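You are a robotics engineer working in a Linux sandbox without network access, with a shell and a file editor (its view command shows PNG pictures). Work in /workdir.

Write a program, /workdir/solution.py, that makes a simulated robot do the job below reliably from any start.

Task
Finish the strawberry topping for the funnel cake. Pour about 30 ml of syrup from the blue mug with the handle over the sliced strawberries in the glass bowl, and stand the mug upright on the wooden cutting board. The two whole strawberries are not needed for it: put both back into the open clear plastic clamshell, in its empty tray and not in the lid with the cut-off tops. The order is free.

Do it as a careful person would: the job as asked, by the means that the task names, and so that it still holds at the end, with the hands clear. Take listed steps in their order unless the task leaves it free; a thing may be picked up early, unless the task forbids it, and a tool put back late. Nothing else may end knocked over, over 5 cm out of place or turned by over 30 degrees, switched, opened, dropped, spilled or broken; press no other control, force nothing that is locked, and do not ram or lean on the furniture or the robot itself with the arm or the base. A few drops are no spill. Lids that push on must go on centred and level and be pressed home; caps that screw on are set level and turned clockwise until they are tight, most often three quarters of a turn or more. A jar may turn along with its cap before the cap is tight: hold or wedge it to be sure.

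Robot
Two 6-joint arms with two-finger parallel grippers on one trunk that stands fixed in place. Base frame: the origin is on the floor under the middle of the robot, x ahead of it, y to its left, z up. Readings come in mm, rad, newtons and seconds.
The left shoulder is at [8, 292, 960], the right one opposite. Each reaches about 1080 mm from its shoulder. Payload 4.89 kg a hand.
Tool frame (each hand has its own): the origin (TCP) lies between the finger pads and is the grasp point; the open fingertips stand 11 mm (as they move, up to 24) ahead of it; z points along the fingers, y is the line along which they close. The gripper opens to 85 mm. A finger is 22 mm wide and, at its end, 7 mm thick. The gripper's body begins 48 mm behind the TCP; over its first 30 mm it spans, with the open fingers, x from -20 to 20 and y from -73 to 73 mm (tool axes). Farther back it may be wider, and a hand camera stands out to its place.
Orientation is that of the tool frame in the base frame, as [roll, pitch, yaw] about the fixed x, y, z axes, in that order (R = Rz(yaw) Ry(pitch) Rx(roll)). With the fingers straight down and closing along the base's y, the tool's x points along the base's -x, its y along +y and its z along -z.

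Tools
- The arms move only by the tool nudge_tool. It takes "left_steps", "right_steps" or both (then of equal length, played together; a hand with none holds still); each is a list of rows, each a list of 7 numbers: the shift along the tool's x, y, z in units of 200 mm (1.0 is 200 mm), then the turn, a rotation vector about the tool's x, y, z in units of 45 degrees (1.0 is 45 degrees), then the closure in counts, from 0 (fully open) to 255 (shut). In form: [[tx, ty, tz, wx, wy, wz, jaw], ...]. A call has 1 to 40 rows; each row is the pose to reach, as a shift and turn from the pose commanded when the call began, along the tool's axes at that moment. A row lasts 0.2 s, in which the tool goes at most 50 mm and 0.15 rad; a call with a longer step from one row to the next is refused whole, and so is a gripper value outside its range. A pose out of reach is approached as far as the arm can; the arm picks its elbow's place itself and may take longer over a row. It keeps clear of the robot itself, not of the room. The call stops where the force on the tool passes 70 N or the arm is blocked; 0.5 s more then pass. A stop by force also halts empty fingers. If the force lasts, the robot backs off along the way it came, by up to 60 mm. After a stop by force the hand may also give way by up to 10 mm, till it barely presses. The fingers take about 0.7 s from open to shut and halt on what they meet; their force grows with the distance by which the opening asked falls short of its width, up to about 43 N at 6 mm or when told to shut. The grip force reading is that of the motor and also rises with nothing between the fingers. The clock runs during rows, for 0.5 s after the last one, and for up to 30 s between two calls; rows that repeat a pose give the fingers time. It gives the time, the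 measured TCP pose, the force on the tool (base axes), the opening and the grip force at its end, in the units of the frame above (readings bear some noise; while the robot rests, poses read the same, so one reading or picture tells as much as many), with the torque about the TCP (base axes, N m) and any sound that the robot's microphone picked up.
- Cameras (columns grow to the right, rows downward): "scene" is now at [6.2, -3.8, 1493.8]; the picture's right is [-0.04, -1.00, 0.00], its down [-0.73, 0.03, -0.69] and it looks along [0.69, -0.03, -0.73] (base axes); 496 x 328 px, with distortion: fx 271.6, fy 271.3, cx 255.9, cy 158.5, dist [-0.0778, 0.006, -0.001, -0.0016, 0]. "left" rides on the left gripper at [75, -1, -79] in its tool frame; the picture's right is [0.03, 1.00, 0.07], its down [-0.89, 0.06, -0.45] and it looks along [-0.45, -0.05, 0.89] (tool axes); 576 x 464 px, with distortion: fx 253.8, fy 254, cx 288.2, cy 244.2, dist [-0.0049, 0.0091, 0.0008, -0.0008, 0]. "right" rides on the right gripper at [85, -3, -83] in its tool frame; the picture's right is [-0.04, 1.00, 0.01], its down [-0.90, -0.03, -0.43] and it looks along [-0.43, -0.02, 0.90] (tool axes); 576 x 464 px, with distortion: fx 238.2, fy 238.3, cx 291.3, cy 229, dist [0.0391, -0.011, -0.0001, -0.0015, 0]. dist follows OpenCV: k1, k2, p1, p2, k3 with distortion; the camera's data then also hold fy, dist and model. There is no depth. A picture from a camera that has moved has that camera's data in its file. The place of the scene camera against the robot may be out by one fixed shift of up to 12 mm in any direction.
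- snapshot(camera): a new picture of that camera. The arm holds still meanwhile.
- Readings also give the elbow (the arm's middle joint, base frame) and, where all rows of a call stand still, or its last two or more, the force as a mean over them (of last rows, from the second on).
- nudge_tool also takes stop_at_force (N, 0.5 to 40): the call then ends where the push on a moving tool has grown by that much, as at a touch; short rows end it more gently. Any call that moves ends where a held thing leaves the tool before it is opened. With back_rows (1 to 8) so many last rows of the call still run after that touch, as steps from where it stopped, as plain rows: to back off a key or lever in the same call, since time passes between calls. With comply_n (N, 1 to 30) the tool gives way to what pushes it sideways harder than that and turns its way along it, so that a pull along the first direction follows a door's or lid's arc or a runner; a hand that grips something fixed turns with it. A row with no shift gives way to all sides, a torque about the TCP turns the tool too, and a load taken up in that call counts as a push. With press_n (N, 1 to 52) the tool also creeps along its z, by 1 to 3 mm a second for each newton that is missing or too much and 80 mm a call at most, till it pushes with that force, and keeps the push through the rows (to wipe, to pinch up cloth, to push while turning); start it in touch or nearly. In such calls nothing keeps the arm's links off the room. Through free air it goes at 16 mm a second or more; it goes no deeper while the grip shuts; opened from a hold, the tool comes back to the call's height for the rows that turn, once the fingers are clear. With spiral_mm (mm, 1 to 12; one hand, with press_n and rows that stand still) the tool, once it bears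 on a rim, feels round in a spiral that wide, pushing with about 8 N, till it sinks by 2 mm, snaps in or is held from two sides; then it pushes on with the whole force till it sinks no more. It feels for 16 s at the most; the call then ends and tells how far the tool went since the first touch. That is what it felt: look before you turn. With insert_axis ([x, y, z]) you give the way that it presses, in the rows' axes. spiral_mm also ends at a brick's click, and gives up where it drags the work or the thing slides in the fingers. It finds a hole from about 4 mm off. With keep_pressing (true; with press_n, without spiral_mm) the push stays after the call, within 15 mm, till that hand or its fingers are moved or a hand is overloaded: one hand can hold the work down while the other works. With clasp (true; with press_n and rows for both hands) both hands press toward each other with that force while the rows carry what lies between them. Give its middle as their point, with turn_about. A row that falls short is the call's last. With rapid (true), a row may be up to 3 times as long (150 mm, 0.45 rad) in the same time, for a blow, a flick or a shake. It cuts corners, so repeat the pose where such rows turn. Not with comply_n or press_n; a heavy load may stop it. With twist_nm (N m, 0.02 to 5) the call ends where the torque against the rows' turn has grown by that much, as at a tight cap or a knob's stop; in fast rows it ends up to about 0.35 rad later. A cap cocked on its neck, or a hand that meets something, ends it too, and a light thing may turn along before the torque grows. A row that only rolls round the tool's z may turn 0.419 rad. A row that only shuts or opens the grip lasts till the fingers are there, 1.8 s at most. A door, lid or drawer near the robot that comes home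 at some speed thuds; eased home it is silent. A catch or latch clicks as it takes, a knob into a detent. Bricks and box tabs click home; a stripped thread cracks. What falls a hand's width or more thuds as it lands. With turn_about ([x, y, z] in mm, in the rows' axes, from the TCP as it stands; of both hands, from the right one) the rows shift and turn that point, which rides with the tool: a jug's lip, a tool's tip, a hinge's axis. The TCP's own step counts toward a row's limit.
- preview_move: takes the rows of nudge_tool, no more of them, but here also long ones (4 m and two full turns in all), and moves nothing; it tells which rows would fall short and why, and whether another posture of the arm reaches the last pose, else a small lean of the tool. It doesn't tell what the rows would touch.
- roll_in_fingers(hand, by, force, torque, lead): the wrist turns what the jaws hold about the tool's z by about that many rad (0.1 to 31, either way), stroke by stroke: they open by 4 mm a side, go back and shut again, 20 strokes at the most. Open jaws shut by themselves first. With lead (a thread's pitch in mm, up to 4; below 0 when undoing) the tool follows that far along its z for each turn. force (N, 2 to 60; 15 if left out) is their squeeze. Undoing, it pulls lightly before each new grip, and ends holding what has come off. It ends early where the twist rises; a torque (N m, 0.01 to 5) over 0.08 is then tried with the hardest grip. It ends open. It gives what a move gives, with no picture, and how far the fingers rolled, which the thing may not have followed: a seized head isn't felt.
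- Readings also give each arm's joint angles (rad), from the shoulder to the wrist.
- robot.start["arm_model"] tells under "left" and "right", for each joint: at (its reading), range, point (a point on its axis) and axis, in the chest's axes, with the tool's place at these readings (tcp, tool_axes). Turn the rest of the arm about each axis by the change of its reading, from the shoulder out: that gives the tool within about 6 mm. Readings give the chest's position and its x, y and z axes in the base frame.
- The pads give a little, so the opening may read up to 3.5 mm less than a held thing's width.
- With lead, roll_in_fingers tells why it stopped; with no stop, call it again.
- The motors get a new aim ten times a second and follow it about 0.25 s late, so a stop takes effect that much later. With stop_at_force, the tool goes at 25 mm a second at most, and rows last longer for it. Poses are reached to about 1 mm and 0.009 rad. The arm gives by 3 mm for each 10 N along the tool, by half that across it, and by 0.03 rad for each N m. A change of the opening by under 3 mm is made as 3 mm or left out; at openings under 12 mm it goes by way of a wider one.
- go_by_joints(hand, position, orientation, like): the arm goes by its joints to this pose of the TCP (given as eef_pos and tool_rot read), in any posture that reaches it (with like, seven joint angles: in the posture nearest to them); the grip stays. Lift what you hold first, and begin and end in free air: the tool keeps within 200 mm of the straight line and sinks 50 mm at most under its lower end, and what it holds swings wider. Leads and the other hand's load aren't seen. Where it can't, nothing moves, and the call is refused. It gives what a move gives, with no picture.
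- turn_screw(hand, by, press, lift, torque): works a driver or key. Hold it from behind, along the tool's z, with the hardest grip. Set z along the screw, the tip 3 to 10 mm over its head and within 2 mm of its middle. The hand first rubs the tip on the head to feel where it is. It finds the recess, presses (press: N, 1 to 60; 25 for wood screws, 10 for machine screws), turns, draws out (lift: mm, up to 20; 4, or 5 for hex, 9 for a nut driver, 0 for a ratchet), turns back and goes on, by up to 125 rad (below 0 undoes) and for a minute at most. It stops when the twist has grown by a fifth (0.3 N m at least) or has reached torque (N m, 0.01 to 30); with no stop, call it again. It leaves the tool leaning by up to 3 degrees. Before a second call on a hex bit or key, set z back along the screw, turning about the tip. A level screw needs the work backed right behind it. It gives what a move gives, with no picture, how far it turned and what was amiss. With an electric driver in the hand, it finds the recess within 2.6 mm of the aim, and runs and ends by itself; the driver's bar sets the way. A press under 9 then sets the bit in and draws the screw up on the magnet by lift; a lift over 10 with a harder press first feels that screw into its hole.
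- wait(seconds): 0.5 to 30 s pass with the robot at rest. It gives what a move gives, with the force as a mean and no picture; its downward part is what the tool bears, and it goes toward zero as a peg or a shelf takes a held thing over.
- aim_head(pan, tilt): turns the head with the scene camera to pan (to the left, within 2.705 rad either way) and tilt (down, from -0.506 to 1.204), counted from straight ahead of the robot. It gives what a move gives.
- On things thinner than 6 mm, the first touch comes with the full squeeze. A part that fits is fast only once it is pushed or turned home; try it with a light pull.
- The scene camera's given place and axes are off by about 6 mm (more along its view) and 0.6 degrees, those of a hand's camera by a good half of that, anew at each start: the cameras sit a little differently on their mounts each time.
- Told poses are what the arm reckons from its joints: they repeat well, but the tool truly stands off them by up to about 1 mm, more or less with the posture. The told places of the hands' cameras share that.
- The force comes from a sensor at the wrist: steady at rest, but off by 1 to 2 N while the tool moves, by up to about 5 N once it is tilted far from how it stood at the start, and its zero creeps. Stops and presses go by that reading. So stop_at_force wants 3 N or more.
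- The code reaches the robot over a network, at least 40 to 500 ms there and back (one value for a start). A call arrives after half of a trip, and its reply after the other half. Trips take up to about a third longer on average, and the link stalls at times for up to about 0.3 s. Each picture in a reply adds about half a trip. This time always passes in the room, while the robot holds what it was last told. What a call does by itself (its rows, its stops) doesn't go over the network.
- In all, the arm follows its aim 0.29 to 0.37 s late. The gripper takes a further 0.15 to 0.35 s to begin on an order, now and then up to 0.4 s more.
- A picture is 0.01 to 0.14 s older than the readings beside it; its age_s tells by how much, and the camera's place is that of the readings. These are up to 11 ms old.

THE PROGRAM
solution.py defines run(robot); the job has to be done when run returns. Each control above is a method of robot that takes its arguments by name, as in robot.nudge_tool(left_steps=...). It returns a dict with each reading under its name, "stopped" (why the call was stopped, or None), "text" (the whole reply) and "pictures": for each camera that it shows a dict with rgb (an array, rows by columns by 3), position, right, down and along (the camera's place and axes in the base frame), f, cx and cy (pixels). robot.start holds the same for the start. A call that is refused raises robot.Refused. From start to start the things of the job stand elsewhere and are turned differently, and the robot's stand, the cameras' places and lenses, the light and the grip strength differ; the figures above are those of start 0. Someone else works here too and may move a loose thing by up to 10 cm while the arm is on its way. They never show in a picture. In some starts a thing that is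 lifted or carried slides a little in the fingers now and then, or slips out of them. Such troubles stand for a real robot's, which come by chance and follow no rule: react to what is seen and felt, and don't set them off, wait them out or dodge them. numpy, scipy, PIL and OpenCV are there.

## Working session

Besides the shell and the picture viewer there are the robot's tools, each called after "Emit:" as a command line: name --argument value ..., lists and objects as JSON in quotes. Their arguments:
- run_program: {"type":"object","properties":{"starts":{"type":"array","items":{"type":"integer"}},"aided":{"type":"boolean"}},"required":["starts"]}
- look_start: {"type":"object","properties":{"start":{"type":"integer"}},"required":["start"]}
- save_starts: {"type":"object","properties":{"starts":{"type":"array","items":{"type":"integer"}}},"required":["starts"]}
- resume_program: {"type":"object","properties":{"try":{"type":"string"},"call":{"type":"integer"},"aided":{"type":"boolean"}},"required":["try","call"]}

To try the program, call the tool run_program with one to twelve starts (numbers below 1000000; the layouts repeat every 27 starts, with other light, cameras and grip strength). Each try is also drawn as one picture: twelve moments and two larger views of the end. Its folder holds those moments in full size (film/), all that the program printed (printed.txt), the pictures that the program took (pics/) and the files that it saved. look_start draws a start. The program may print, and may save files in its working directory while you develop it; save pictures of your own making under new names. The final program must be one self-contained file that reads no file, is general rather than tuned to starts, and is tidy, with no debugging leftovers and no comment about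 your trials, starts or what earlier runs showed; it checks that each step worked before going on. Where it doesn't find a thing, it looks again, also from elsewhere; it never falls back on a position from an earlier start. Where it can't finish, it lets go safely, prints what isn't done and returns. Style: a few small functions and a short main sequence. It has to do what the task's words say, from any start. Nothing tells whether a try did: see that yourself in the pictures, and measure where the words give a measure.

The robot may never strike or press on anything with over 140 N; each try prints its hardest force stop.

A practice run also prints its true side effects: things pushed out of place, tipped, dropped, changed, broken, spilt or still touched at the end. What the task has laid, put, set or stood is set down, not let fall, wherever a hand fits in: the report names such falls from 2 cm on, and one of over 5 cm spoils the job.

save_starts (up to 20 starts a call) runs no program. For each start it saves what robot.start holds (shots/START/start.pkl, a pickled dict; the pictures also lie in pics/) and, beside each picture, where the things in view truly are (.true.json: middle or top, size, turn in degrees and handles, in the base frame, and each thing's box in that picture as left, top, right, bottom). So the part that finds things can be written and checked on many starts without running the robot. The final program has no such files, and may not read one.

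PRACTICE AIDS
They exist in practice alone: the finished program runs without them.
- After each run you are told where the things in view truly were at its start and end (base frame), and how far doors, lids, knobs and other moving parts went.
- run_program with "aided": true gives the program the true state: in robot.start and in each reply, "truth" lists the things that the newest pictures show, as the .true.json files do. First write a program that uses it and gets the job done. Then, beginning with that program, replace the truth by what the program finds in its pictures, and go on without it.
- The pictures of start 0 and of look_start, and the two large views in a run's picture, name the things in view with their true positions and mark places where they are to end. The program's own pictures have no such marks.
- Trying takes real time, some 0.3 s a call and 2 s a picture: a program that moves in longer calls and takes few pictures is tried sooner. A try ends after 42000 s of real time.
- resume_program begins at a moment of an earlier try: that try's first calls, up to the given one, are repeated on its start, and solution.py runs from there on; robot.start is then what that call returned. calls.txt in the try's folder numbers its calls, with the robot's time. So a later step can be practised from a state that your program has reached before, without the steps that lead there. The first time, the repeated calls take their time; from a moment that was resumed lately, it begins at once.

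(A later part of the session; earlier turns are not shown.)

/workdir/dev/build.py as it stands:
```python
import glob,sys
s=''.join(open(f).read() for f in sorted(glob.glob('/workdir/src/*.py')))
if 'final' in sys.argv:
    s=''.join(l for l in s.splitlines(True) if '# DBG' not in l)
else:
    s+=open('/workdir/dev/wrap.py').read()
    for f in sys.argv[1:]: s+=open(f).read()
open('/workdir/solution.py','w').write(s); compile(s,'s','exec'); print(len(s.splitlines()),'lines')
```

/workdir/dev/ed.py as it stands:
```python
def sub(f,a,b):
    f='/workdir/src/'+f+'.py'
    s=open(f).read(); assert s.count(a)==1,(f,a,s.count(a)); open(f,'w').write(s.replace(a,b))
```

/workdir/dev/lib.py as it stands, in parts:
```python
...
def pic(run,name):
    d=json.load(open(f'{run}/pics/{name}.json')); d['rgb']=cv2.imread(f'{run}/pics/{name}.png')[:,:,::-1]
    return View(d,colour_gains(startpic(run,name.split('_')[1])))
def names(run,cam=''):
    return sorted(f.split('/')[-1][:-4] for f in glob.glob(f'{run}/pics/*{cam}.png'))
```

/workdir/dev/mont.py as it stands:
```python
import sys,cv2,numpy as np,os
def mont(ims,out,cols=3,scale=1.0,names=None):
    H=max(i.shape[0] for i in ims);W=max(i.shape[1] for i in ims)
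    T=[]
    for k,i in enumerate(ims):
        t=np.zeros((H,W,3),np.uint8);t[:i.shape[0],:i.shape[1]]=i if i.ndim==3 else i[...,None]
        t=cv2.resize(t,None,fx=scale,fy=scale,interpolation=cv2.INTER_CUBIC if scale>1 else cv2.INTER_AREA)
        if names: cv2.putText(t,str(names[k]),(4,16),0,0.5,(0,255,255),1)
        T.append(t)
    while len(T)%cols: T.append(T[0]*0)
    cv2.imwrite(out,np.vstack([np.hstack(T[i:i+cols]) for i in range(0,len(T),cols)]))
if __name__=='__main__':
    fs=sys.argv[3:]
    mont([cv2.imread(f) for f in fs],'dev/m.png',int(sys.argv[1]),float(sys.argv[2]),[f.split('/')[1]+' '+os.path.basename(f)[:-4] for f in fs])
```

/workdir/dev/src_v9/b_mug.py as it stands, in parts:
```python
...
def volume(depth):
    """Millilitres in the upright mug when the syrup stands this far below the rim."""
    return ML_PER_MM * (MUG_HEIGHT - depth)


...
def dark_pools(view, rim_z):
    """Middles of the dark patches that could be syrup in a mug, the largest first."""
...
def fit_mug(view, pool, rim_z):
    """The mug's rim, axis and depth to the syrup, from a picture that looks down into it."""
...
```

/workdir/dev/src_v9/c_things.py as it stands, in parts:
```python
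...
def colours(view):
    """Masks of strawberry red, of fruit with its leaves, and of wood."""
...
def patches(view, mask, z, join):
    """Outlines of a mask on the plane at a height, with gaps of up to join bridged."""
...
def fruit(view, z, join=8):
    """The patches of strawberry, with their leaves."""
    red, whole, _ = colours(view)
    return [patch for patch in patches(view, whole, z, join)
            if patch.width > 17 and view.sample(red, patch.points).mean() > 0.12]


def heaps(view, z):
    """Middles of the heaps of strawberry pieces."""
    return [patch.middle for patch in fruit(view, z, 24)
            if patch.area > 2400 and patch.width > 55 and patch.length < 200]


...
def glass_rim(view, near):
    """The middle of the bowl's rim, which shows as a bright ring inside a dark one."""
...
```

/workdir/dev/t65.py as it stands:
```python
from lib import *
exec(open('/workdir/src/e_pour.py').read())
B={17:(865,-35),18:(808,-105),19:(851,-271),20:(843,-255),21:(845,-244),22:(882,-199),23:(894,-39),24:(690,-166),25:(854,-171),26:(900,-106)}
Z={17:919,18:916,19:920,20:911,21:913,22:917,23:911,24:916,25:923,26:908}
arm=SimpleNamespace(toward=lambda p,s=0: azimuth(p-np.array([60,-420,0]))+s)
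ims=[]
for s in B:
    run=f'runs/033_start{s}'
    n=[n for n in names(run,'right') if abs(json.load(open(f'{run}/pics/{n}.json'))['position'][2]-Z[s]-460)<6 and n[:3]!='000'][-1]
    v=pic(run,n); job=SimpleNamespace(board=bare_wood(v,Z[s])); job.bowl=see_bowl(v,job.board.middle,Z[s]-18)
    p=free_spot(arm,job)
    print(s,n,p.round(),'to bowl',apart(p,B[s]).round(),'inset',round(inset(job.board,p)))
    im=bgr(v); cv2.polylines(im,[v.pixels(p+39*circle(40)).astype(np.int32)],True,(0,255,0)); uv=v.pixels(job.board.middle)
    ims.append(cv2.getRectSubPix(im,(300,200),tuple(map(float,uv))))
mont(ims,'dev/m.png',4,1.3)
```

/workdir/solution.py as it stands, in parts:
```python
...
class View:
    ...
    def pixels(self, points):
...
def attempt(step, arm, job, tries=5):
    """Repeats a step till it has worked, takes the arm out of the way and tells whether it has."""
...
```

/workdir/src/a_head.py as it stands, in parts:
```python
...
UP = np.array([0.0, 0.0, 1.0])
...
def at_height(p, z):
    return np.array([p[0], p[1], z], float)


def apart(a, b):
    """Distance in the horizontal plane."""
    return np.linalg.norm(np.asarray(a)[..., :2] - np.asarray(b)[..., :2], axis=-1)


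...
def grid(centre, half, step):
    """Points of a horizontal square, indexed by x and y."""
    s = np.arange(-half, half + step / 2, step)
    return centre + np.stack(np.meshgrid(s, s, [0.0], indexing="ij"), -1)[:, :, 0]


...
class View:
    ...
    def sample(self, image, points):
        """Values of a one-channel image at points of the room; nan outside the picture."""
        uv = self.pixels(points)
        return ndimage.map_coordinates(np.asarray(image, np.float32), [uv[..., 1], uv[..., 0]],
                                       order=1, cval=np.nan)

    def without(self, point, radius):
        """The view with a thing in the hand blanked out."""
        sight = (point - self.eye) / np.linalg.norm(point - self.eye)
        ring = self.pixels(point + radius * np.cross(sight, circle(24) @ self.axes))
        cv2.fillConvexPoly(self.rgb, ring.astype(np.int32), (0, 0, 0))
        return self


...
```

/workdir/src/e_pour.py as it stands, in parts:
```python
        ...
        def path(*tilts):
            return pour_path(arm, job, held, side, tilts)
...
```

View /workdir/dev/m2.png

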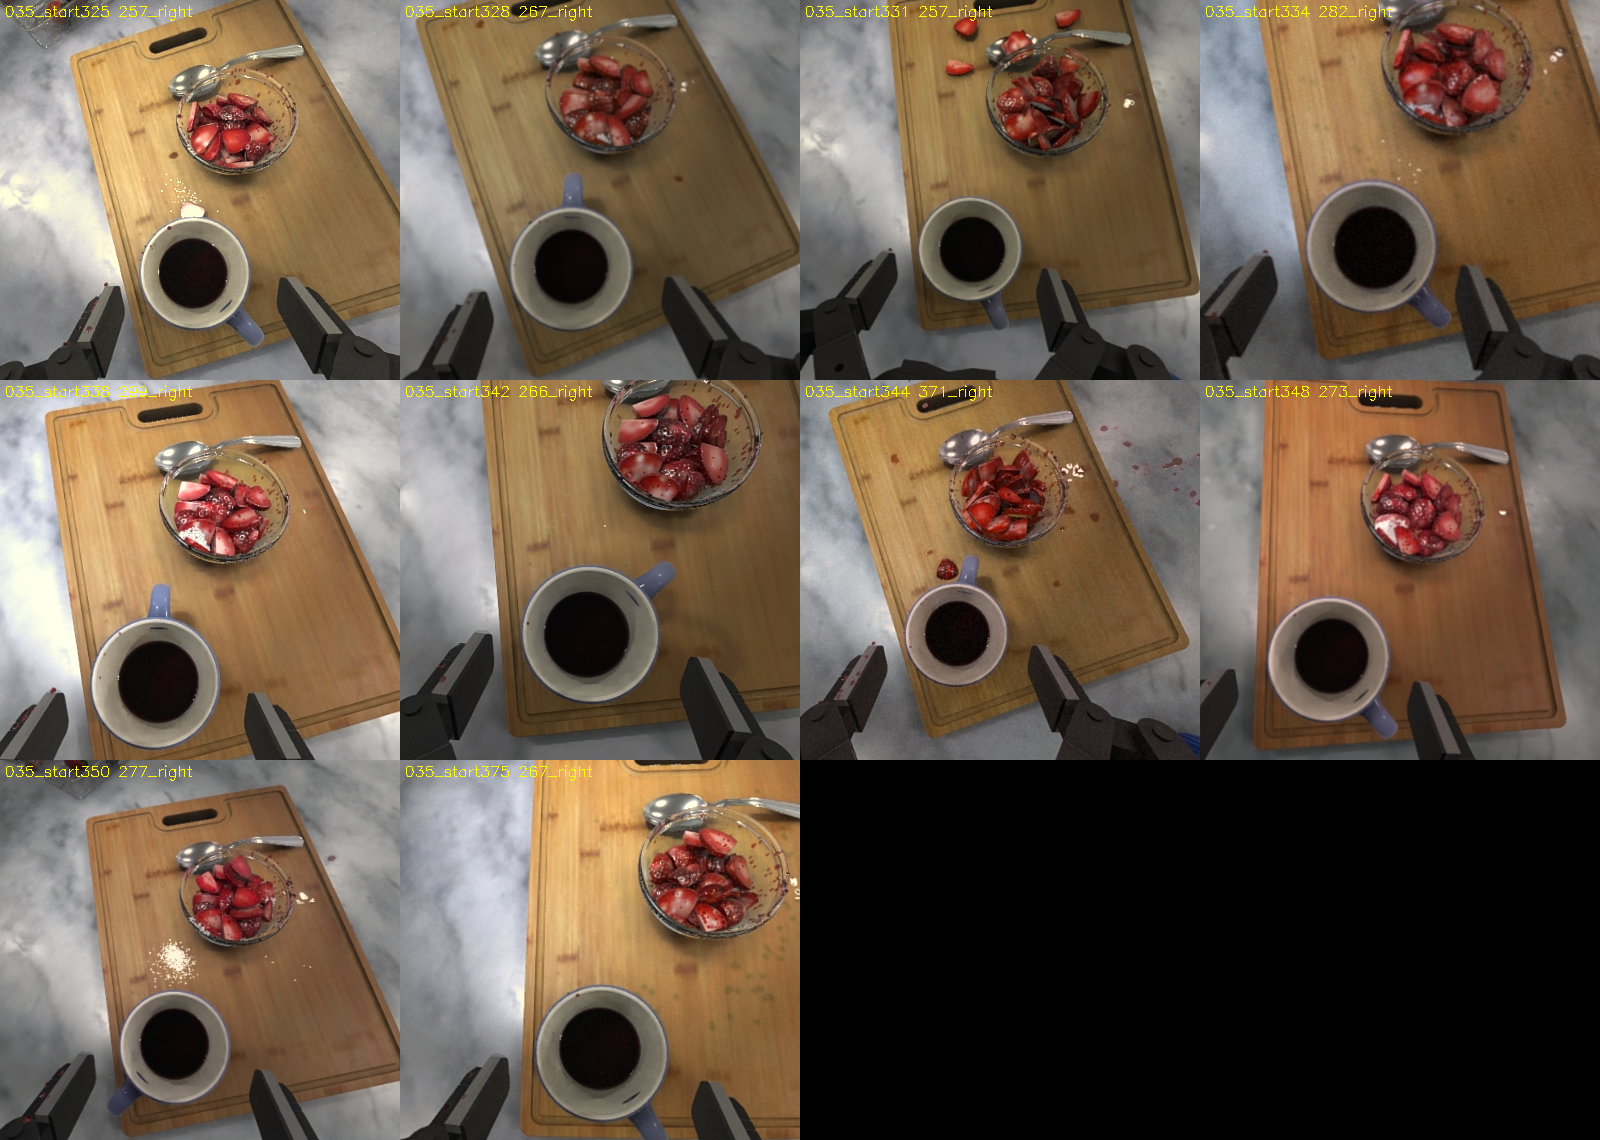

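View /workdir/dev/m.png

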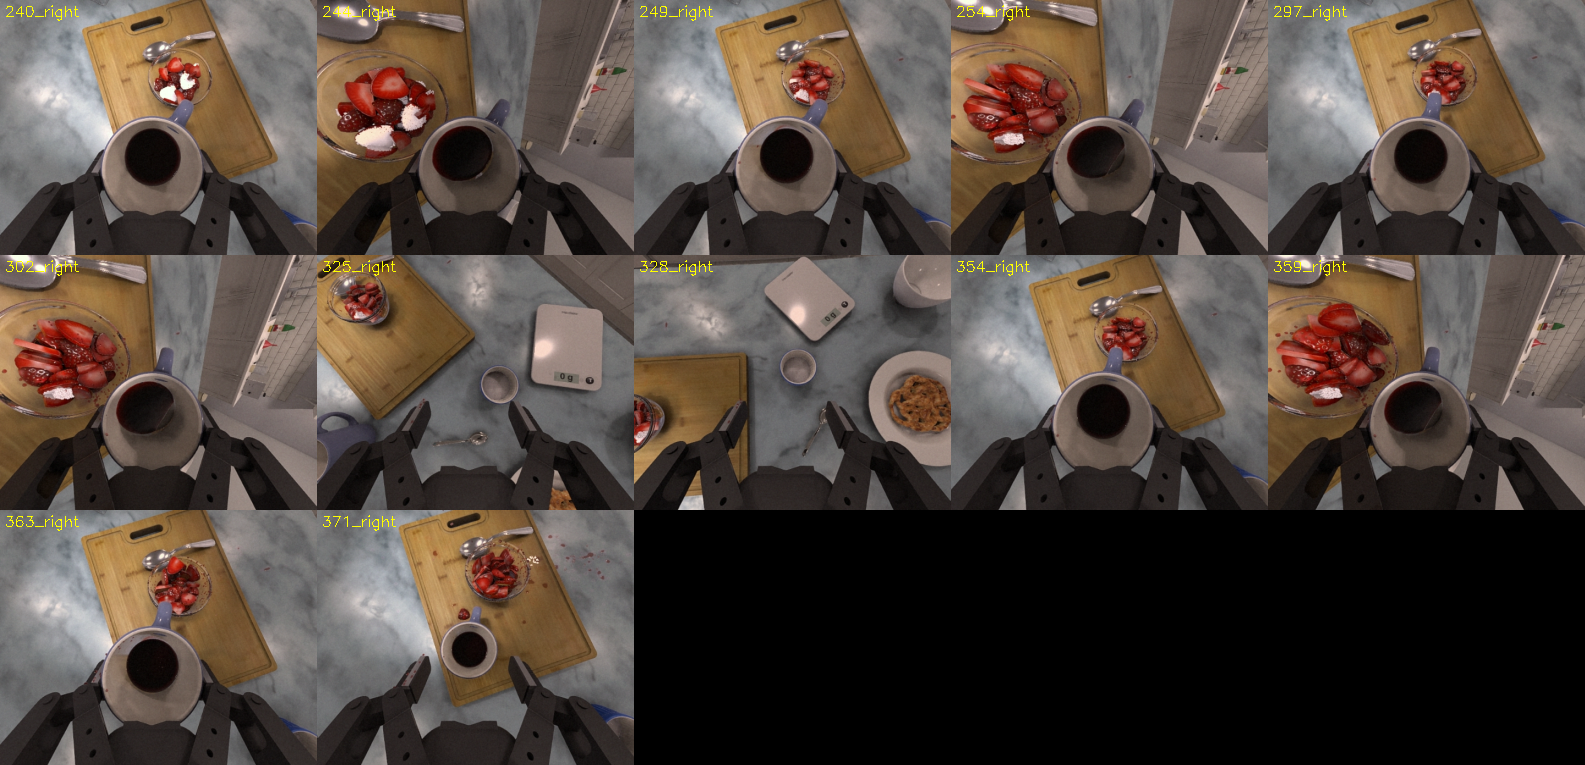

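```bash
cd /workdir && cat > dev/t69.py <<'E'
from lib import *
r='runs/035_start344'; z=911; ims=[];ns=[]
for n in ('244_right','254_right','302_right','359_right'):
    v=pic(r,n)
    print(n,[(f.middle[:2].round(),round(f.area),round(f.width),round(f.length)) for f in fruit(v,z+35,24)][:3])
    red,whole,wood=colours(v); m=np.zeros((464,576,3),np.uint8); m[wood]=(0,120,120); m[whole]=(0,255,0); m[red]=(0,0,255)
    ims.append(m); ns.append(n)
mont(ims,'dev/m2.png',4,0.65,ns)
ims=[];ns=[]
for run in sorted(glob.glob('runs/03[45]_*')):
    N=names(run,'right')[-2:]; row=[]
    for n in N:
        v=pic(run,n); zz=v.eye[2]-205
        h=min(heaps(v,zz),key=lambda h:apart(h,v.eye)); g=grid(h,130,1.6)
        row.append(np.nan_to_num(np.stack([v.sample(v.rgb[...,k],g) for k in (2,1,0)],-1)).clip(0,255).astype(np.uint8)[::-1,::-1])
    ims.append(np.hstack(row)); ns.append(run[5:])
mont(ims,'dev/m.png',5,1.0,ns)
E
python3 dev/t69.py
```

```text
244_right [(array([ 893., -347.]), 12107, 144, 350)]
254_right [(array([ 870., -367.]), 14407, 235, 345)]
302_right [(array([ 868., -367.]), 13815, 236, 344), (array([ 995., -433.]), 299, 17, 39)]
359_right [(array([ 862., -367.]), 14238, 248, 324)]
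```

View /workdir/dev/m2.png

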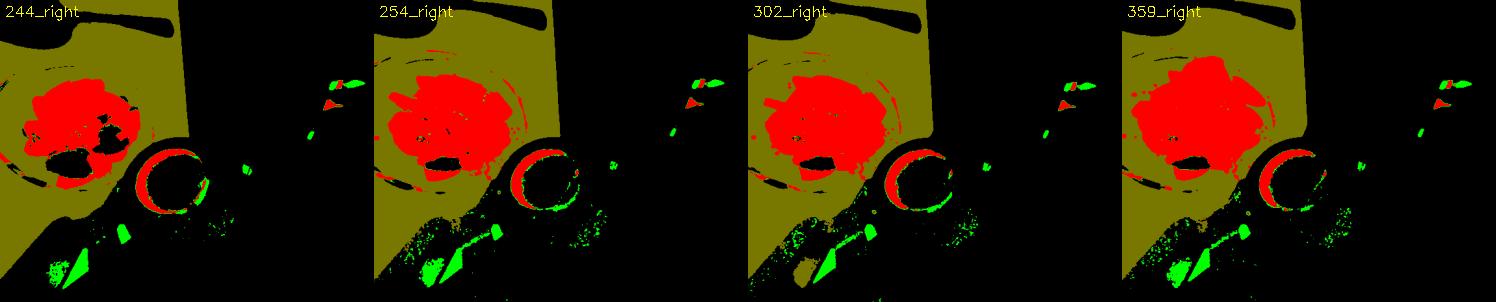

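View /workdir/dev/m.png

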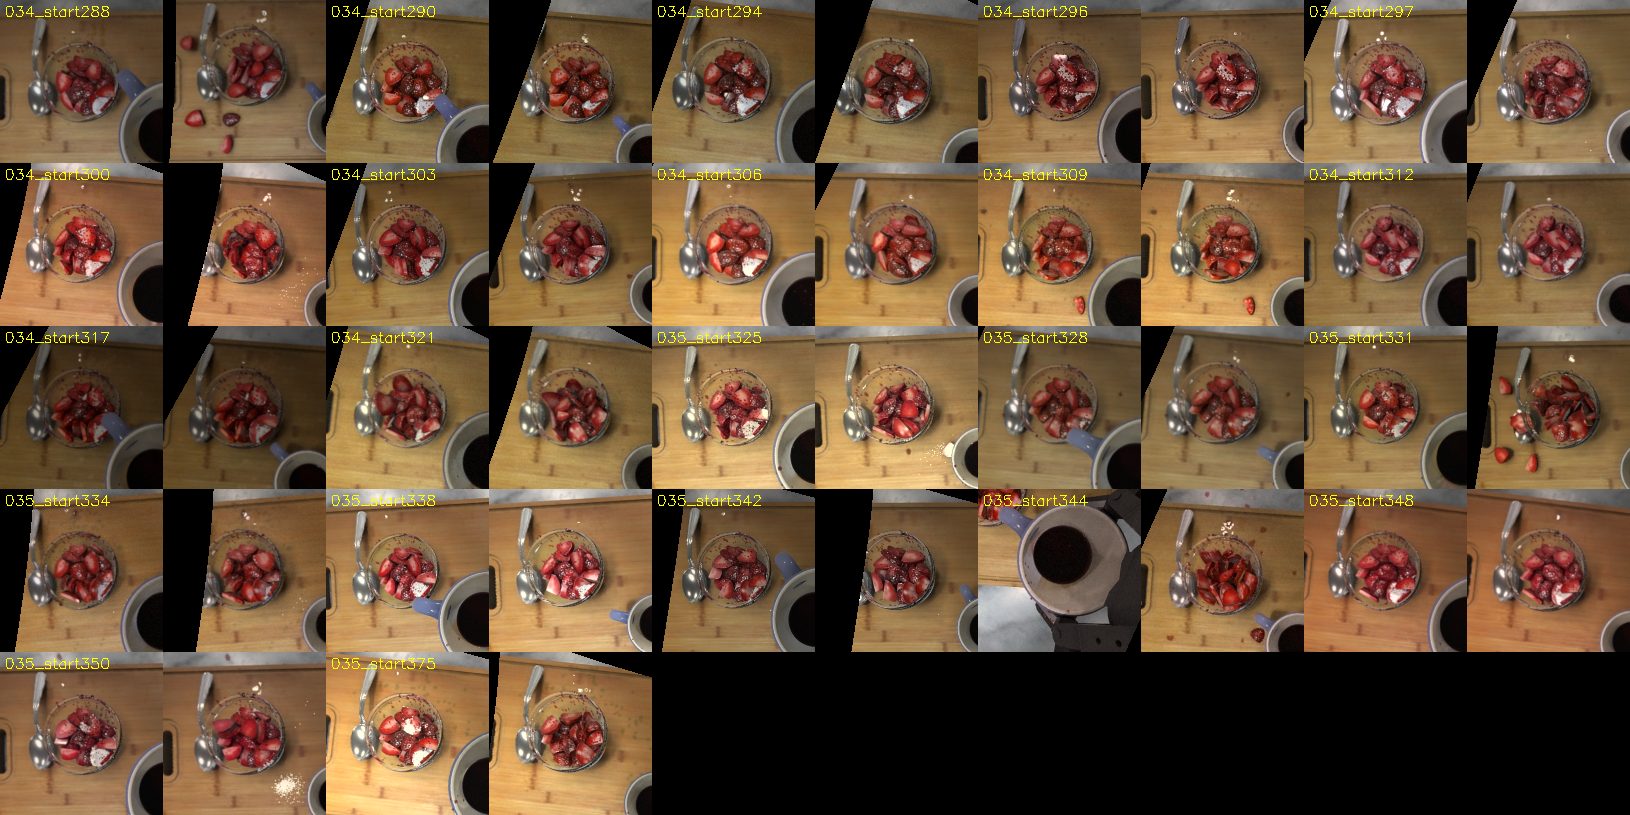

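```bash
cd /workdir && cat > dev/t70.py <<'E'
from lib import *
import re,os
rows=[]
for run in sorted(glob.glob('runs/0*')):
    if not os.path.exists(run+'/calls.txt'): continue
    T=[float(l.split()[1]) for l in open(run+'/calls.txt') if 'snapshot' in l]
    N=[n for n in names(run) if not n.startswith('000')]
    if len(T)!=len(N): continue
    J=[json.load(open(f'{run}/pics/{n}.json')) for n in N]
    k=[i for i,(n,j) in enumerate(zip(N,J)) if 'right' in n and j['along'][2]>-0.85 and j['position'][0]>640 and j['position'][2]<1170]
    if not k: continue
    print(run[5:],' '.join(f"{T[i]-T[k[0]]:.0f}{'t' if i in k else ''}" for i in range(k[0],len(N)) if 'right' in N[i])[:150])
E
python3 dev/t70.py
```

```text
008_start29 0t 4t 12 24t 32 44
008_start31 0t 6t 16 29t 39 53
010_start30 0t 4t 13 25t 34 45
010_start33 0t 4t 13 25t 33 45
010_start34 0t 4t 12 24t 32 43
010_start35 0t 5t 15 28t 37 50
010_start36 0t 4t 13 25t 33 45
010_start37 0t 5t 14 26t 36 49
010_start38 0t 4t 12 24t 32 44
010_start39 0t 5t 14 27t 36 50
010_start40 0t 4t 13 25t 33 45
010_start41 0t 4t 13 25t 33 45
010_start42 0t 5t 13 26t 34 46
010_start43 0t 5t 14 26t 35 48
011_start30 0t 23 23 29t 58 58 69
011_start43 0t 23 24 36
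013_start30 0t 23 23 34 38 49 60 70 81
013_start33 0t 23 23 34 38 49 60 70 81
013_start35 0t 24 25 38 44 55 67 78 90
013_start42 0t 23 23 29t 48 49 61 64 75 86 97 108
013_start55 0t 23 24 36 40 51 62 73 84
013_start58 0t 23 23 34 38 50 60 72 82
014_start54 0t 20 32 38 40 43 44 54 56 59 60 177 180 182 184 194 196 198 200 210 212 216 217 336 340 342 345 356 358 361 362 372 375 377 379
014_start59 0t 21 32
014_start61 0t 23 37
014_start63 0t 22 35
014_start64 0t 21 32
014_start65 0t 21 32
014_start66 0t 22 35
014_start68 0t 21 34
014_start82 0t 22 35
014_start83 0t 21 32
014_start85 0t 22 35
015_start111 0t 22 36
015_start114 0t 22 34
015_start116 0t 21 35
015_start122 0t 21 33
015_start123 0t 21 34
015_start124 0t 21 32
015_start54 0t 20 32
015_start61 0t 22 37
015_start64 0t 21 32
015_start66 0t 21 35
015_start67 0t 21 33 40 43 46 48 50 55 57 61 63 67t 84 95
015_start82 0t 22 36
025_start189 0t 21 33
025_start190 0t 21 32
025_start191 0t 21 32
025_start193 0t 22 34
025_start195 0t 22 28t 43 56
025_start196 0t 21 33
025_start197 0t 20 31
025_start198 0t 21 32
025_start199 0t 21 32
025_start202 0t 21 32
025_start204 0t 20 31
025_start205 0t 22 36
027_start189 0t 3t 4t 6t 8t 9t 11t 12t 14t 16t 17t 19t 21t 22t 24t 25t 27t 28t 29t 31t 32t 36t 37t 38t 40t 41t 45
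027_start190 0t 2t 4t 6t 7t 8t 10t 11t 13t 14t 16t 17t 19t 20t 22t 23t 24t 25t 27t 28t 29t 33t 34t 35t 36t 38t 39t 40t 42t 46
027_start191 0t 2t 4t 6t 7t 9t 10t 12t 13t 15t 16t 18t 19t 21t 22t 24t 25t 26t 28t 29t 32t 34t 35t 36t 38t 39t 40t 41t 46
027_start193 0t 3t 4t 6t 8t 10t 11t 12t 14t 18t 19t 21t 22t 24t 25t 26t 28t 29t 31t 32t 34t 35t 37t 38t 40t 41t 46
027_start195 0t 3t 5t 7t 9t 11t 13t 14t 19t 21t 22t 24t 26t 28t 29t 31t 33t 34t 36t 38t 40t 42t 46
027_start196 0t 3t 4t 6t 7t 8t 10t 11t 12t 16t 17t 18t 19t 21t 22t 23t 24t 26t 27t 28t 29t 31t 32t 33t 34t 36t 37t 38t 39t 40t 42t 46
027_start197 0t 2t 4t 5t 6t 8t 9t 10t 11t 12t 16t 17t 18t 19t 20t 22t 23t 24t 25t 26t 27t 28t 30t 31t 32t 33t 34t 36t 37t 38t 39t 40t 41t 45
027_start198 0t 3t 4t 6t 7t 9t 10t 12t 13t 17t 18t 20t 21t 22t 24t 25t 26t 28t 29t 31t 32t 34t 35t 36t 38t 39t 40t 45
031_start219 0t 14 25
031_start220 0t 13 24
031_start224 0t 14 26
031_start229 0t 14 25
031_start230 0t 14 28
031_start231 0t 13 24
031_start232 0t 13 24
031_start243 0t 14 26
031_start244 0t 14 27
031_start245 0t 15 28
031_start248 0t 14 27
031_start253 0t 14 26
033_start17 0t 14 27
033_start18 0t 13 24
033_start19 0t 13 24
033_start20 0t 14 19t 31 43
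033_start21 0t 14 24
033_start22 0t 14 26
033_start23 0t 14 26
033_start24 0t 14 25
033_start25 0t 15 28
033_start26 0t 14 26
034_start288 0t 14 26
034_start290 0t 14 18t 31 41
034_start294 0t 14 26
034_start296 0t 14 26
034_start297 0t 14 27
034_start300 0t 14 26
034_start303 0t 14 18t 32 44
034_start306 0t 14 26
034_start309 0t 13 18t 30 41
034_start312 0t 14 26
034_start317 0t 14 19t 32 43
034_start321 0t 14 27 36 39 42 52 56 58 61 63 69 72 76 81 87t 101 114
035_start325 0t 14 25
035_start328 0t 16 31
035_start331 0t 14 26
035_start334 0t 14 19t 31 44
035_start338 0t 14 25
035_start342 0t 14 26
035_start344 0t 14 18t 43 45 48 50 54 58 60 65 68 71 78 83t 107 110 112 116 118 122 124 128 132 134 139 141 144 151 156t 169 180
035_start348 0t 14 19t 32 45
035_start350 0t 14 25
035_start375 0t 15 29
```

```bash
cd /workdir && cat > dev/t71.py <<'E'
from lib import *
import os
rows=[]
for run in sys.argv[1:]:
    run='runs/'+run
    T=[float(l.split()[1]) for l in open(run+'/calls.txt') if 'snapshot' in l]
    N=[n for n in names(run) if not n.startswith('000')]
    J=[json.load(open(f'{run}/pics/{n}.json')) for n in N]
    k=[i for i,(n,j) in enumerate(zip(N,J)) if 'right' in n and j['along'][2]>-0.85 and j['position'][0]>640 and j['position'][2]<1170][0]
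    v=pic(run,N[k-1]); h=min(heaps(v,v.eye[2]-200),key=lambda h:abs(apart(h,v.eye)-140))
    row=[]
    for i in range(k+1,len(N)):
        v=pic(run,N[i]); uv=v.pixels(h)
        if not(30<uv[0]<546 and 20<uv[1]<330) or np.linalg.norm(h-v.eye)>480 or len(row)>=12: continue
        g=grid(h,90,1.4); c=np.ascontiguousarray(np.nan_to_num(np.stack([v.sample(v.rgb[...,q],g) for q in (2,1,0)],-1)).clip(0,255).astype(np.uint8)[::-1,::-1])
        cv2.putText(c,f'{run[5:8]}_{run[14:]} {T[i]-T[k]:.0f}s',(2,11),0,0.4,(0,255,255),1); row.append(c)
    rows.append(np.hstack(row+[row[0]*0]*(12-len(row))))
cv2.imwrite('dev/m.png',np.vstack(rows))
E
python3 dev/t71.py 013_start30 013_start33 013_start35 013_start42 013_start55 013_start58 014_start54 034_start321 035_start344 2>&1 | tail -3; tail -32 runs/013_start30/calls.txt | tr '\n' ';'; tail -30 runs/013_start30/solution.py
```

```text
28 53.0 s snapshot;29 53.4 s snapshot;30 54.6 s nudge_tool;31 54.8 s preview_move;32 54.9 s preview_move;33 59.0 s nudge_tool;34 59.2 s snapshot;35 68.4 s nudge_tool;36 73.8 s nudge_tool;37 80.3 s nudge_tool;38 82.0 s wait;39 82.2 s snapshot;40 82.6 s snapshot;41 83.8 s nudge_tool;42 85.5 s nudge_tool;43 88.8 s nudge_tool;44 90.4 s nudge_tool;45 92.4 s nudge_tool;46 93.4 s nudge_tool;47 93.5 s snapshot;48 95.0 s nudge_tool;49 96.8 s nudge_tool;50 96.9 s snapshot;51 107.7 s wait;52 107.8 s snapshot;53 118.6 s wait;54 118.8 s snapshot;55 129.5 s wait;56 129.7 s snapshot;57 140.4 s wait;58 140.6 s snapshot;59 144.7 s nudge_tool;    attempt(serve_syrup, right, job)
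    attempt(pack_berries, left, job)


np.set_printoptions(precision=1, suppress=True, linewidth=250, legacy='1.25')
def note(*a):
    with open('notes.txt', 'a') as f: print(*[round(float(x), 2) if isinstance(x, (float, np.floating)) else x for x in a], file=f)
_look = Arm.look
_log = []
def look(self):
    import pickle
    d = self.robot.snapshot(camera=self.side)
    view = View(d["pictures"][self.side], self.gains)
    view.eye -= self.R @ self.camera_error
    with open('looks.pkl', 'ab') as f:
        pickle.dump(dict(cam=self.side, pic=d['pictures'][self.side], gains=self.gains, eye=view.eye, p=self.p, R=self.R, truth=d.get('truth'), held=bool(self.rest)), f)
    note('LOOK', len(_log), [(t['name'][-5:], t.get('centre'), t.get('yaw'), t.get('tilt')) for t in d.get('truth') or [] if 'centre' in t]); _log.append(0)
    return view
Arm.look = look

def run(robot):
    left, right = Arm(robot, "left"), Arm(robot, "right")
    job = SimpleNamespace(counter=COUNTER, board=None, bowl=None, tray=None, full=None, poured=0.0)
    left.park()
    serve_syrup(right, job)
    right.go(right.p + 60 * UP)
    right.look_from(job.bowl + 230 * UP, right.R)
    for k in range(4):
        robot.wait(seconds=10); right.look()
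    right.park()
```

View /workdir/dev/m.png

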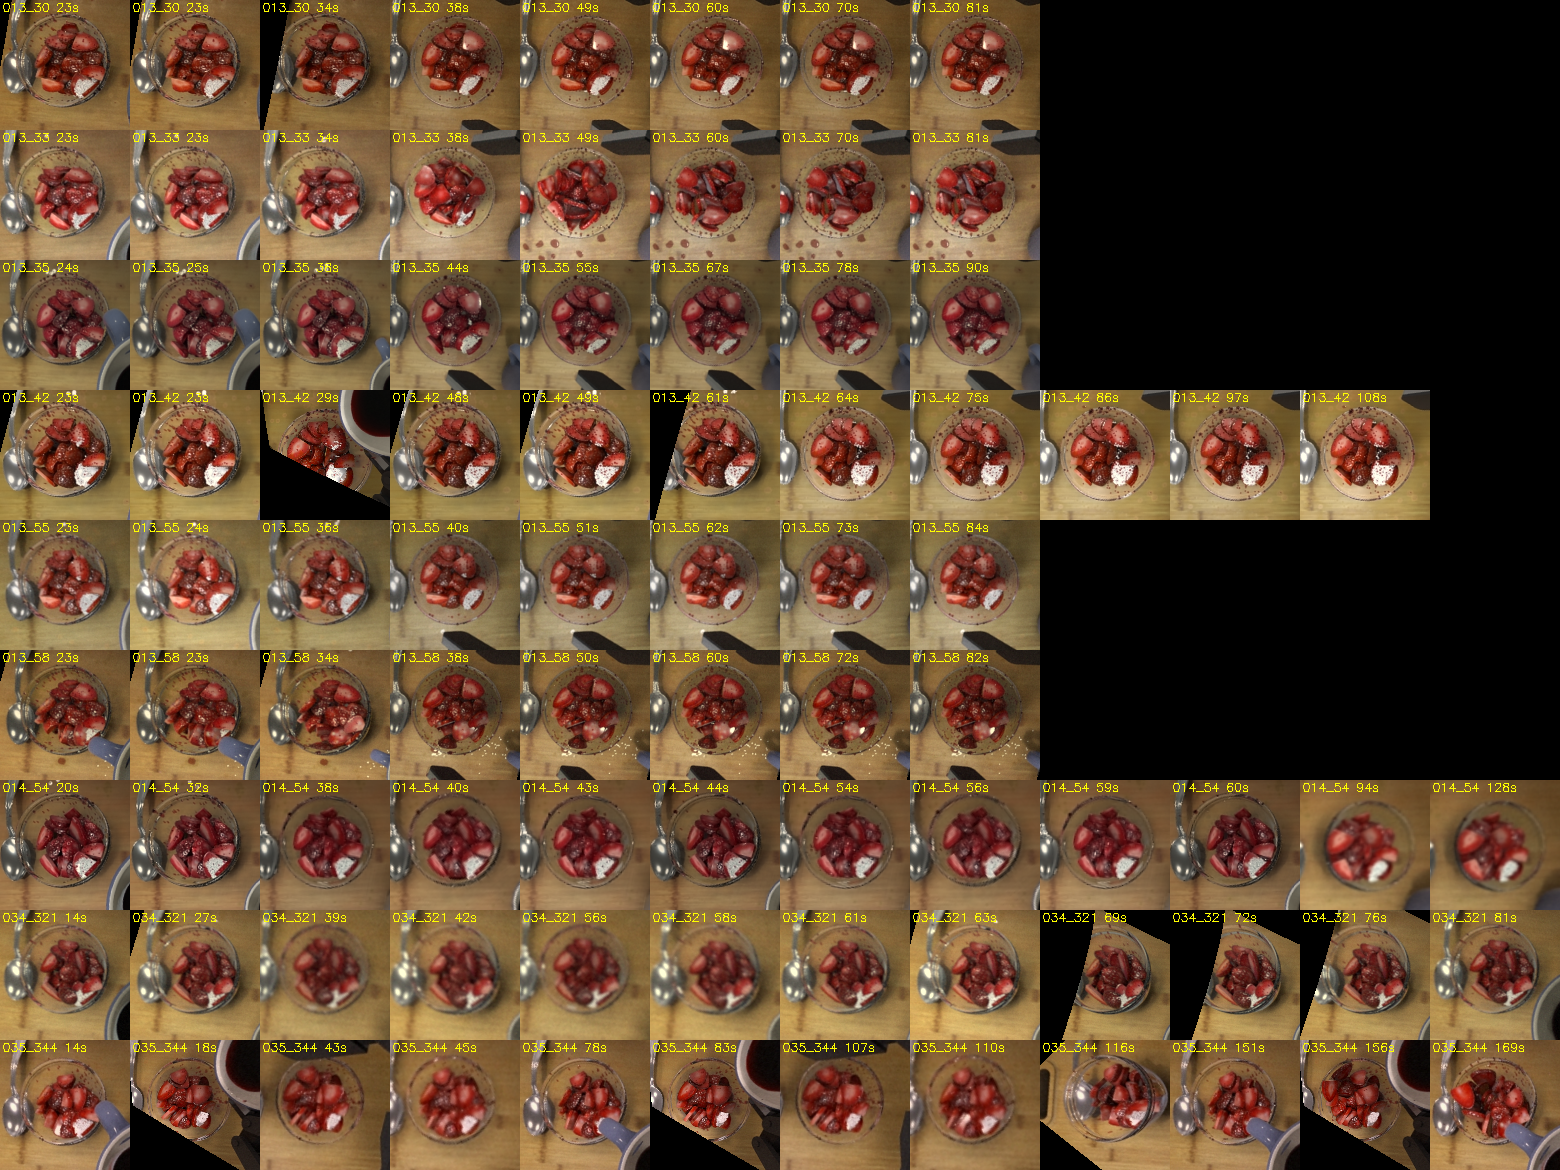

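```bash
cd /workdir && cat > dev/t72.py <<'E'
from lib import *
from multiprocessing import Pool
def gauge(v):
    for h in (83,95,72):
        near=v.eye-UP*h
        for pool in dark_pools(v,near[2])[:3]:
            if apart(pool,near)<70:
                m=fit_mug(v,pool,near[2])
                if m: return m
def one(run):
    T=[float(l.split()[1]) for l in open(run+'/calls.txt') if 'snapshot' in l]
    N=[n for n in names(run) if not n.startswith('000')]
    J=[json.load(open(f'{run}/pics/{n}.json')) for n in N]
    K=[i for i,(n,j) in enumerate(zip(N,J)) if 'right' in n and j['along'][2]>-0.85 and j['position'][0]>640 and j['position'][2]<1170]
    k=K[0]
    V=[pic(run,N[i]) for i in (k-4,k-3,k-1,k+1,K[-1]+1)]; M=[gauge(v) for v in V]
    if not all(M): return None
    vol=[volume(m.depth) for m in M]; full=(vol[0]+vol[1])/2
    ax=[np.degrees(V[i].axes@M[i].axis)[:2] for i in range(4)]
    ot=0.005 if '035' in run else 0.01
    return run[5:],[full,full-vol[3],full-vol[4],ot,T[k+1]-T[k],*(ax[1]-ax[0]),*(ax[2]-ax[1]),*(ax[3]-ax[2]),vol[2]-full,len(K)]
with Pool(2) as p: R=[r for r in p.map(one,sorted(glob.glob('runs/03[1345]_*'))) if r]
pickle.dump(R,open('dev/first.pkl','wb'))
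for n,r in sorted(R,key=lambda r:r[1][0]): print(f'{n:14}',int(n.split('start')[1])%27,np.array(r))
E
timeout 560 python3 dev/t72.py 2>&1 | grep -v Warn
```

```text
035_start328   4 [103.18  27.13  27.13   0.01  15.6   -0.    -0.02   0.24  -0.26  -0.28  -0.22   2.18   1.  ]
031_start245   2 [103.76  28.11  28.11   0.01  14.8   -0.01  -0.    -0.04  -0.02  -0.1   -0.1    0.23   1.  ]
034_start317   20 [103.88  24.99  29.9    0.01  14.1   -0.33   0.53   0.3   -0.02   0.67   0.65  -2.72   2.  ]
034_start288   18 [103.91  31.77  31.77   0.01  14.1   -0.06   0.35   0.09   0.02  -0.15  -0.09  -0.67   1.  ]
034_start312   15 [105.45  33.96  33.96   0.01  14.     0.06   0.21   0.13   0.13  -0.14  -0.17  -2.92   1.  ]
033_start17    17 [105.73  32.21  32.21   0.01  14.2   -0.02   0.15  -0.08   0.35  -0.03  -0.39  -2.67   1.  ]
031_start244   1 [105.97  31.33  31.33   0.01  14.3    0.08   0.03   0.04  -0.16  -0.2    0.06   1.81   1.  ]
031_start229   13 [106.01  28.82  28.82   0.01  13.9    0.02  -0.02   0.17   0.2   -0.19  -0.31  -0.63   1.  ]
031_start231   15 [106.35  33.55  33.55   0.01  13.4   -0.02   0.02   0.22   0.13  -1.     1.2   -0.4    1.  ]
035_start375   24 [106.79  28.12  28.12   0.01  15.     0.1    0.03  -0.11   0.08  -0.07  -0.21   0.82   1.  ]
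035_start348   24 [108.55  25.1   30.58   0.01  14.2    0.05  -0.05   0.15   1.51  -0.27  -0.23   1.75   2.  ]
033_start19    19 [110.49  33.64  33.64   0.01  13.4   -0.02  -0.06   0.11  -0.09  -0.18   0.01   1.38   1.  ]
031_start248   5 [112.56  34.2   34.2    0.01  14.5   -0.04  -0.03   0.14   0.17  -0.17  -0.17  -0.94   1.  ]
034_start294   24 [115.    29.82  29.82   0.01  13.7   -0.06  -0.02   0.08   0.05  -0.25  -0.01   0.91   1.  ]
035_start331   7 [115.34  26.34  26.34   0.01  13.6   -0.07   0.02   0.03   0.04  -0.09  -0.38   0.22   1.  ]
035_start342   18 [115.42  33.46  33.46   0.01  13.9   -0.06   0.05  -0.35  -0.38  -0.47  -0.7    0.37   1.  ]
035_start338   14 [115.5   29.7   29.7    0.01  13.5    0.11  -0.03   0.28  -1.31   0.15  -0.18  -0.48   1.  ]
035_start325   1 [116.82  32.03  32.03   0.01  13.6   -0.03   0.08  -0.1   -0.    -0.08  -0.11   1.21   1.  ]
033_start25    25 [116.92  31.67  31.67   0.01  14.6   -0.02   0.04   0.03  -0.08  -0.29  -0.13   0.61   1.  ]
034_start309   12 [118.46  25.97  33.84   0.01  13.3   -0.07   0.05  -0.12   0.05   0.09   1.19   0.35   2.  ]
031_start253   10 [119.07  31.74  31.74   0.01  14.5   -0.01  -0.     0.4    1.34  -0.06   1.89   0.02   1.  ]
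033_start24    24 [121.07  28.64  28.64   0.01  13.7    0.01   0.04  -0.13  -0.18  -0.15   0.06   1.44   1.  ]
033_start21    21 [121.29  32.54  32.54   0.01  13.5   -0.24  -0.01   0.13   0.12  -0.17  -0.34  -0.52   1.  ]
034_start306   9 [121.55  28.59  28.59   0.01  14.2   -0.     0.03   0.18   0.09   0.63   0.44   0.12   1.  ]
034_start321   24 [123.57   5.73  38.01   0.01  14.3   -0.22  -0.11   0.04   0.03   0.77   9.34   2.23   2.  ]
034_start290   20 [124.7   23.35  31.24   0.01  13.5    0.06  -0.03  -0.06   0.25   0.58   0.1   -0.38   2.  ]
033_start26    26 [125.64  27.47  27.47   0.01  14.     0.06   0.16   0.49   0.08  -0.05  -0.11  -0.53   1.  ]
035_start350   26 [125.91  28.33  28.33   0.01  13.7    0.08   0.    -0.     0.23  -0.05  -0.23  -1.65   1.  ]
033_start18    18 [126.02  32.8   32.8    0.01  13.1    0.1   -0.01   0.04   0.04  -0.17  -0.02  -0.43   1.  ]
031_start220   4 [126.8   26.9   26.9    0.01  13.3    0.07  -0.3   -0.22  -0.04   0.77  -0.59   0.52   1.  ]
031_start219   3 [127.23  33.34  33.34   0.01  13.5   -0.01  -0.01   0.15   0.03   0.38   0.45   0.37   1.  ]
033_start23    23 [129.17  32.56  32.56   0.01  13.8   -0.16  -0.05  -0.44   1.44  -0.58   3.75  -1.23   1.  ]
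035_start344   20 [129.56  22.86  30.25   0.01  13.5    0.01  -0.11  -0.14   0.15   0.08   0.67  -0.68   4.  ]
031_start224   8 [129.77  32.82  32.82   0.01  14.1   -0.12  -0.07   0.08  -0.06  -0.37  -1.02   0.77   1.  ]
034_start303   6 [131.58  17.3   33.25   0.01  13.7    0.03   0.07   0.02   0.2    0.27   4.21  -0.77   2.  ]
035_start334   10 [131.95  24.96  33.37   0.01  13.8   -0.03  -0.     0.25   0.62   0.05   1.78  -0.59   2.  ]
034_start296   26 [134.05  34.63  34.63   0.01  13.8   -0.02  -0.11   0.05   0.53  -0.16  -0.22  -1.3    1.  ]
031_start232   16 [134.22  29.05  29.05   0.01  13.3   -0.03   0.01  -0.2    0.27  -0.11   1.11   0.07   1.  ]
034_start297   0 [136.74  28.99  28.99   0.01  14.4   -0.08   0.34   0.28  -0.07  -0.38  -0.    -0.79   1.  ]
034_start300   3 [137.13  29.37  29.37   0.01  13.8   -0.    -0.02  -0.02   0.17  -0.04  -0.02   0.25   1.  ]
031_start230   14 [138.93  32.82  32.82   0.01  14.5   -0.07  -0.01   0.07   0.22  -0.28  -0.21  -1.31   1.  ]
031_start243   0 [139.51  28.86  28.86   0.01  13.8    0.05   0.02   0.01   0.02  -0.14  -0.13   0.16   1.  ]
033_start22    22 [141.22  29.42  29.42   0.01  13.8    0.09  -0.07   0.     0.15  -0.02  -0.28  -0.28   1.  ]
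033_start20    20 [141.87  23.64  31.79   0.01  13.7    0.06   0.01   0.12  -0.01  -0.08   0.77   0.32   2.  ]
```

```bash
cd /workdir && cat > dev/t73.py <<'E'
from lib import *
from multiprocessing import Pool
def ok(P): return [p.middle for p in P if p.area>2400 and p.width>55 and p.length<200]
def one(run):
    N=names(run,'right')[1:]
    J=[json.load(open(f'{run}/pics/{n}.json')) for n in N]
    K=[i for i,j in enumerate(J) if j['along'][2]>-0.85 and j['position'][0]>640 and j['position'][2]<1170]
    out=[]
    for k in K:
        v=pic(run,N[k-1]); near=v.eye-UP*83
        m=next(filter(None,(fit_mug(v,p,near[2]) for p in dark_pools(v,near[2])[:3] if apart(p,near)<70)))
        rel=v.axes@(m.top-v.eye); rim=m.top[2]-95-{'031':12,'033':16,'034':16,'035':21}[run[5:8]]; z=rim-15
        v.without(m.top,39)
        true=glass_rim(v,at_height(min(heaps(v,z),key=lambda h:abs(apart(h,m.top)-155)),rim))
        t=pic(run,N[k]); t.without(t.eye+rel@t.axes,39)
        b=pic(run,[n for n,j in zip(N[:k],J) if j['position'][2]>1355][-1])
        row=[]
        for w in (b,v,t):
            red=colours(w)[0]
            row.append([min([apart(h,true) for h in H],default=99) for H in (heaps(w,z),ok(patches(w,red,z,24)),ok(patches(w,red,z,10)))])
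        out.append((run[5:],np.array(row)))
    return out
with Pool(2) as p: R=sum(p.map(one,sorted(glob.glob('runs/03[1345]_*'))),[])
A=np.array([r[1] for r in R]); print(len(A)); print('mean\n',np.minimum(A,99).mean(0)); print('max\n',A.max(0))
for n,a in R:
    if a.max()>14: print(n,a.round().tolist())
E
timeout 560 python3 dev/t73.py 2>&1 | grep -v Warn; grep -n "def heaps" -A5 src/c_things.py
```

```text
55
mean
 [[ 4.34  4.33  3.9 ]
 [ 5.72  4.57  2.71]
 [12.88  7.53  7.08]]
max
 [[11.9  11.9  11.9 ]
 [15.23 12.91  9.99]
 [99.   20.86 16.29]]
031_start243 [[2.0, 2.0, 2.0], [15.0, 7.0, 2.0], [6.0, 6.0, 6.0]]
034_start309 [[6.0, 6.0, 6.0], [1.0, 3.0, 0.0], [21.0, 21.0, 10.0]]
035_start344 [[1.0, 1.0, 1.0], [1.0, 1.0, 7.0], [99.0, 5.0, 8.0]]
035_start344 [[9.0, 9.0, 3.0], [2.0, 3.0, 9.0], [99.0, 12.0, 10.0]]
035_start344 [[9.0, 9.0, 3.0], [2.0, 2.0, 7.0], [99.0, 11.0, 7.0]]
035_start348 [[2.0, 2.0, 2.0], [4.0, 4.0, 2.0], [21.0, 20.0, 16.0]]
42:def heaps(view, z):
43-    """Middles of the heaps of strawberry pieces."""
44-    return [patch.middle for patch in fruit(view, z, 24)
45-            if patch.area > 2400 and patch.width > 55 and patch.length < 200]
46-
47-
```

```bash
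cd /workdir && python3 - <<'E'
import sys; sys.path.insert(0,'dev')
from ed import sub
sub('c_things','''def heaps(view, z):
    """Middles of the heaps of strawberry pieces."""
    return [patch.middle for patch in fruit(view, z, 24)
            if patch.area > 2400 and patch.width > 55 and patch.length < 200]
''','''def heaps(view, z, leaves=True):
    """Middles of the heaps of strawberry pieces, with their leaves or by their red alone."""
    pieces = fruit(view, z, 24) if leaves else patches(view, colours(view)[0], z, 10)
    return [patch.middle for patch in pieces if patch.area > 2400 and patch.width > 55 and patch.length < 200]
''')
sub('e_pour','heaps(view, board + 35)','heaps(view, board + 35, leaves=False)')
sub('f_pack','def attempt(step, arm, job, tries=5):','def attempt(step, arm, job, tries):')
E
python3 dev/build.py final && diff dev/solution_final_v9.py solution.py; awk 'length>120' solution.py; python3 dev/t65.py | head -3; cp solution.py dev/solution_final_v10.py; cp -r src dev/src_v10
```

```text
996 lines
316,319c316,319
< def heaps(view, z):
<     """Middles of the heaps of strawberry pieces."""
<     return [patch.middle for patch in fruit(view, z, 24)
<             if patch.area > 2400 and patch.width > 55 and patch.length < 200]
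---
> def heaps(view, z, leaves=True):
>     """Middles of the heaps of strawberry pieces, with their leaves or by their red alone."""
>     pieces = fruit(view, z, 24) if leaves else patches(view, colours(view)[0], z, 10)
>     return [patch.middle for patch in pieces if patch.area > 2400 and patch.width > 55 and patch.length < 200]
520c520
<     slices = [heap for heap in heaps(view, board + 35) if apart(heap, near) < 180]
---
>     slices = [heap for heap in heaps(view, board + 35, leaves=False) if apart(heap, near) < 180]
971c971
< def attempt(step, arm, job, tries=5):
---
> def attempt(step, arm, job, tries):
17 220_right [ 780. -184.  919.] to bowl 172.0 inset 79
18 216_right [ 715. -251.  916.] to bowl 173.0 inset 78
19 223_right [ 728. -382.  920.] to bowl 166.0 inset 65
```

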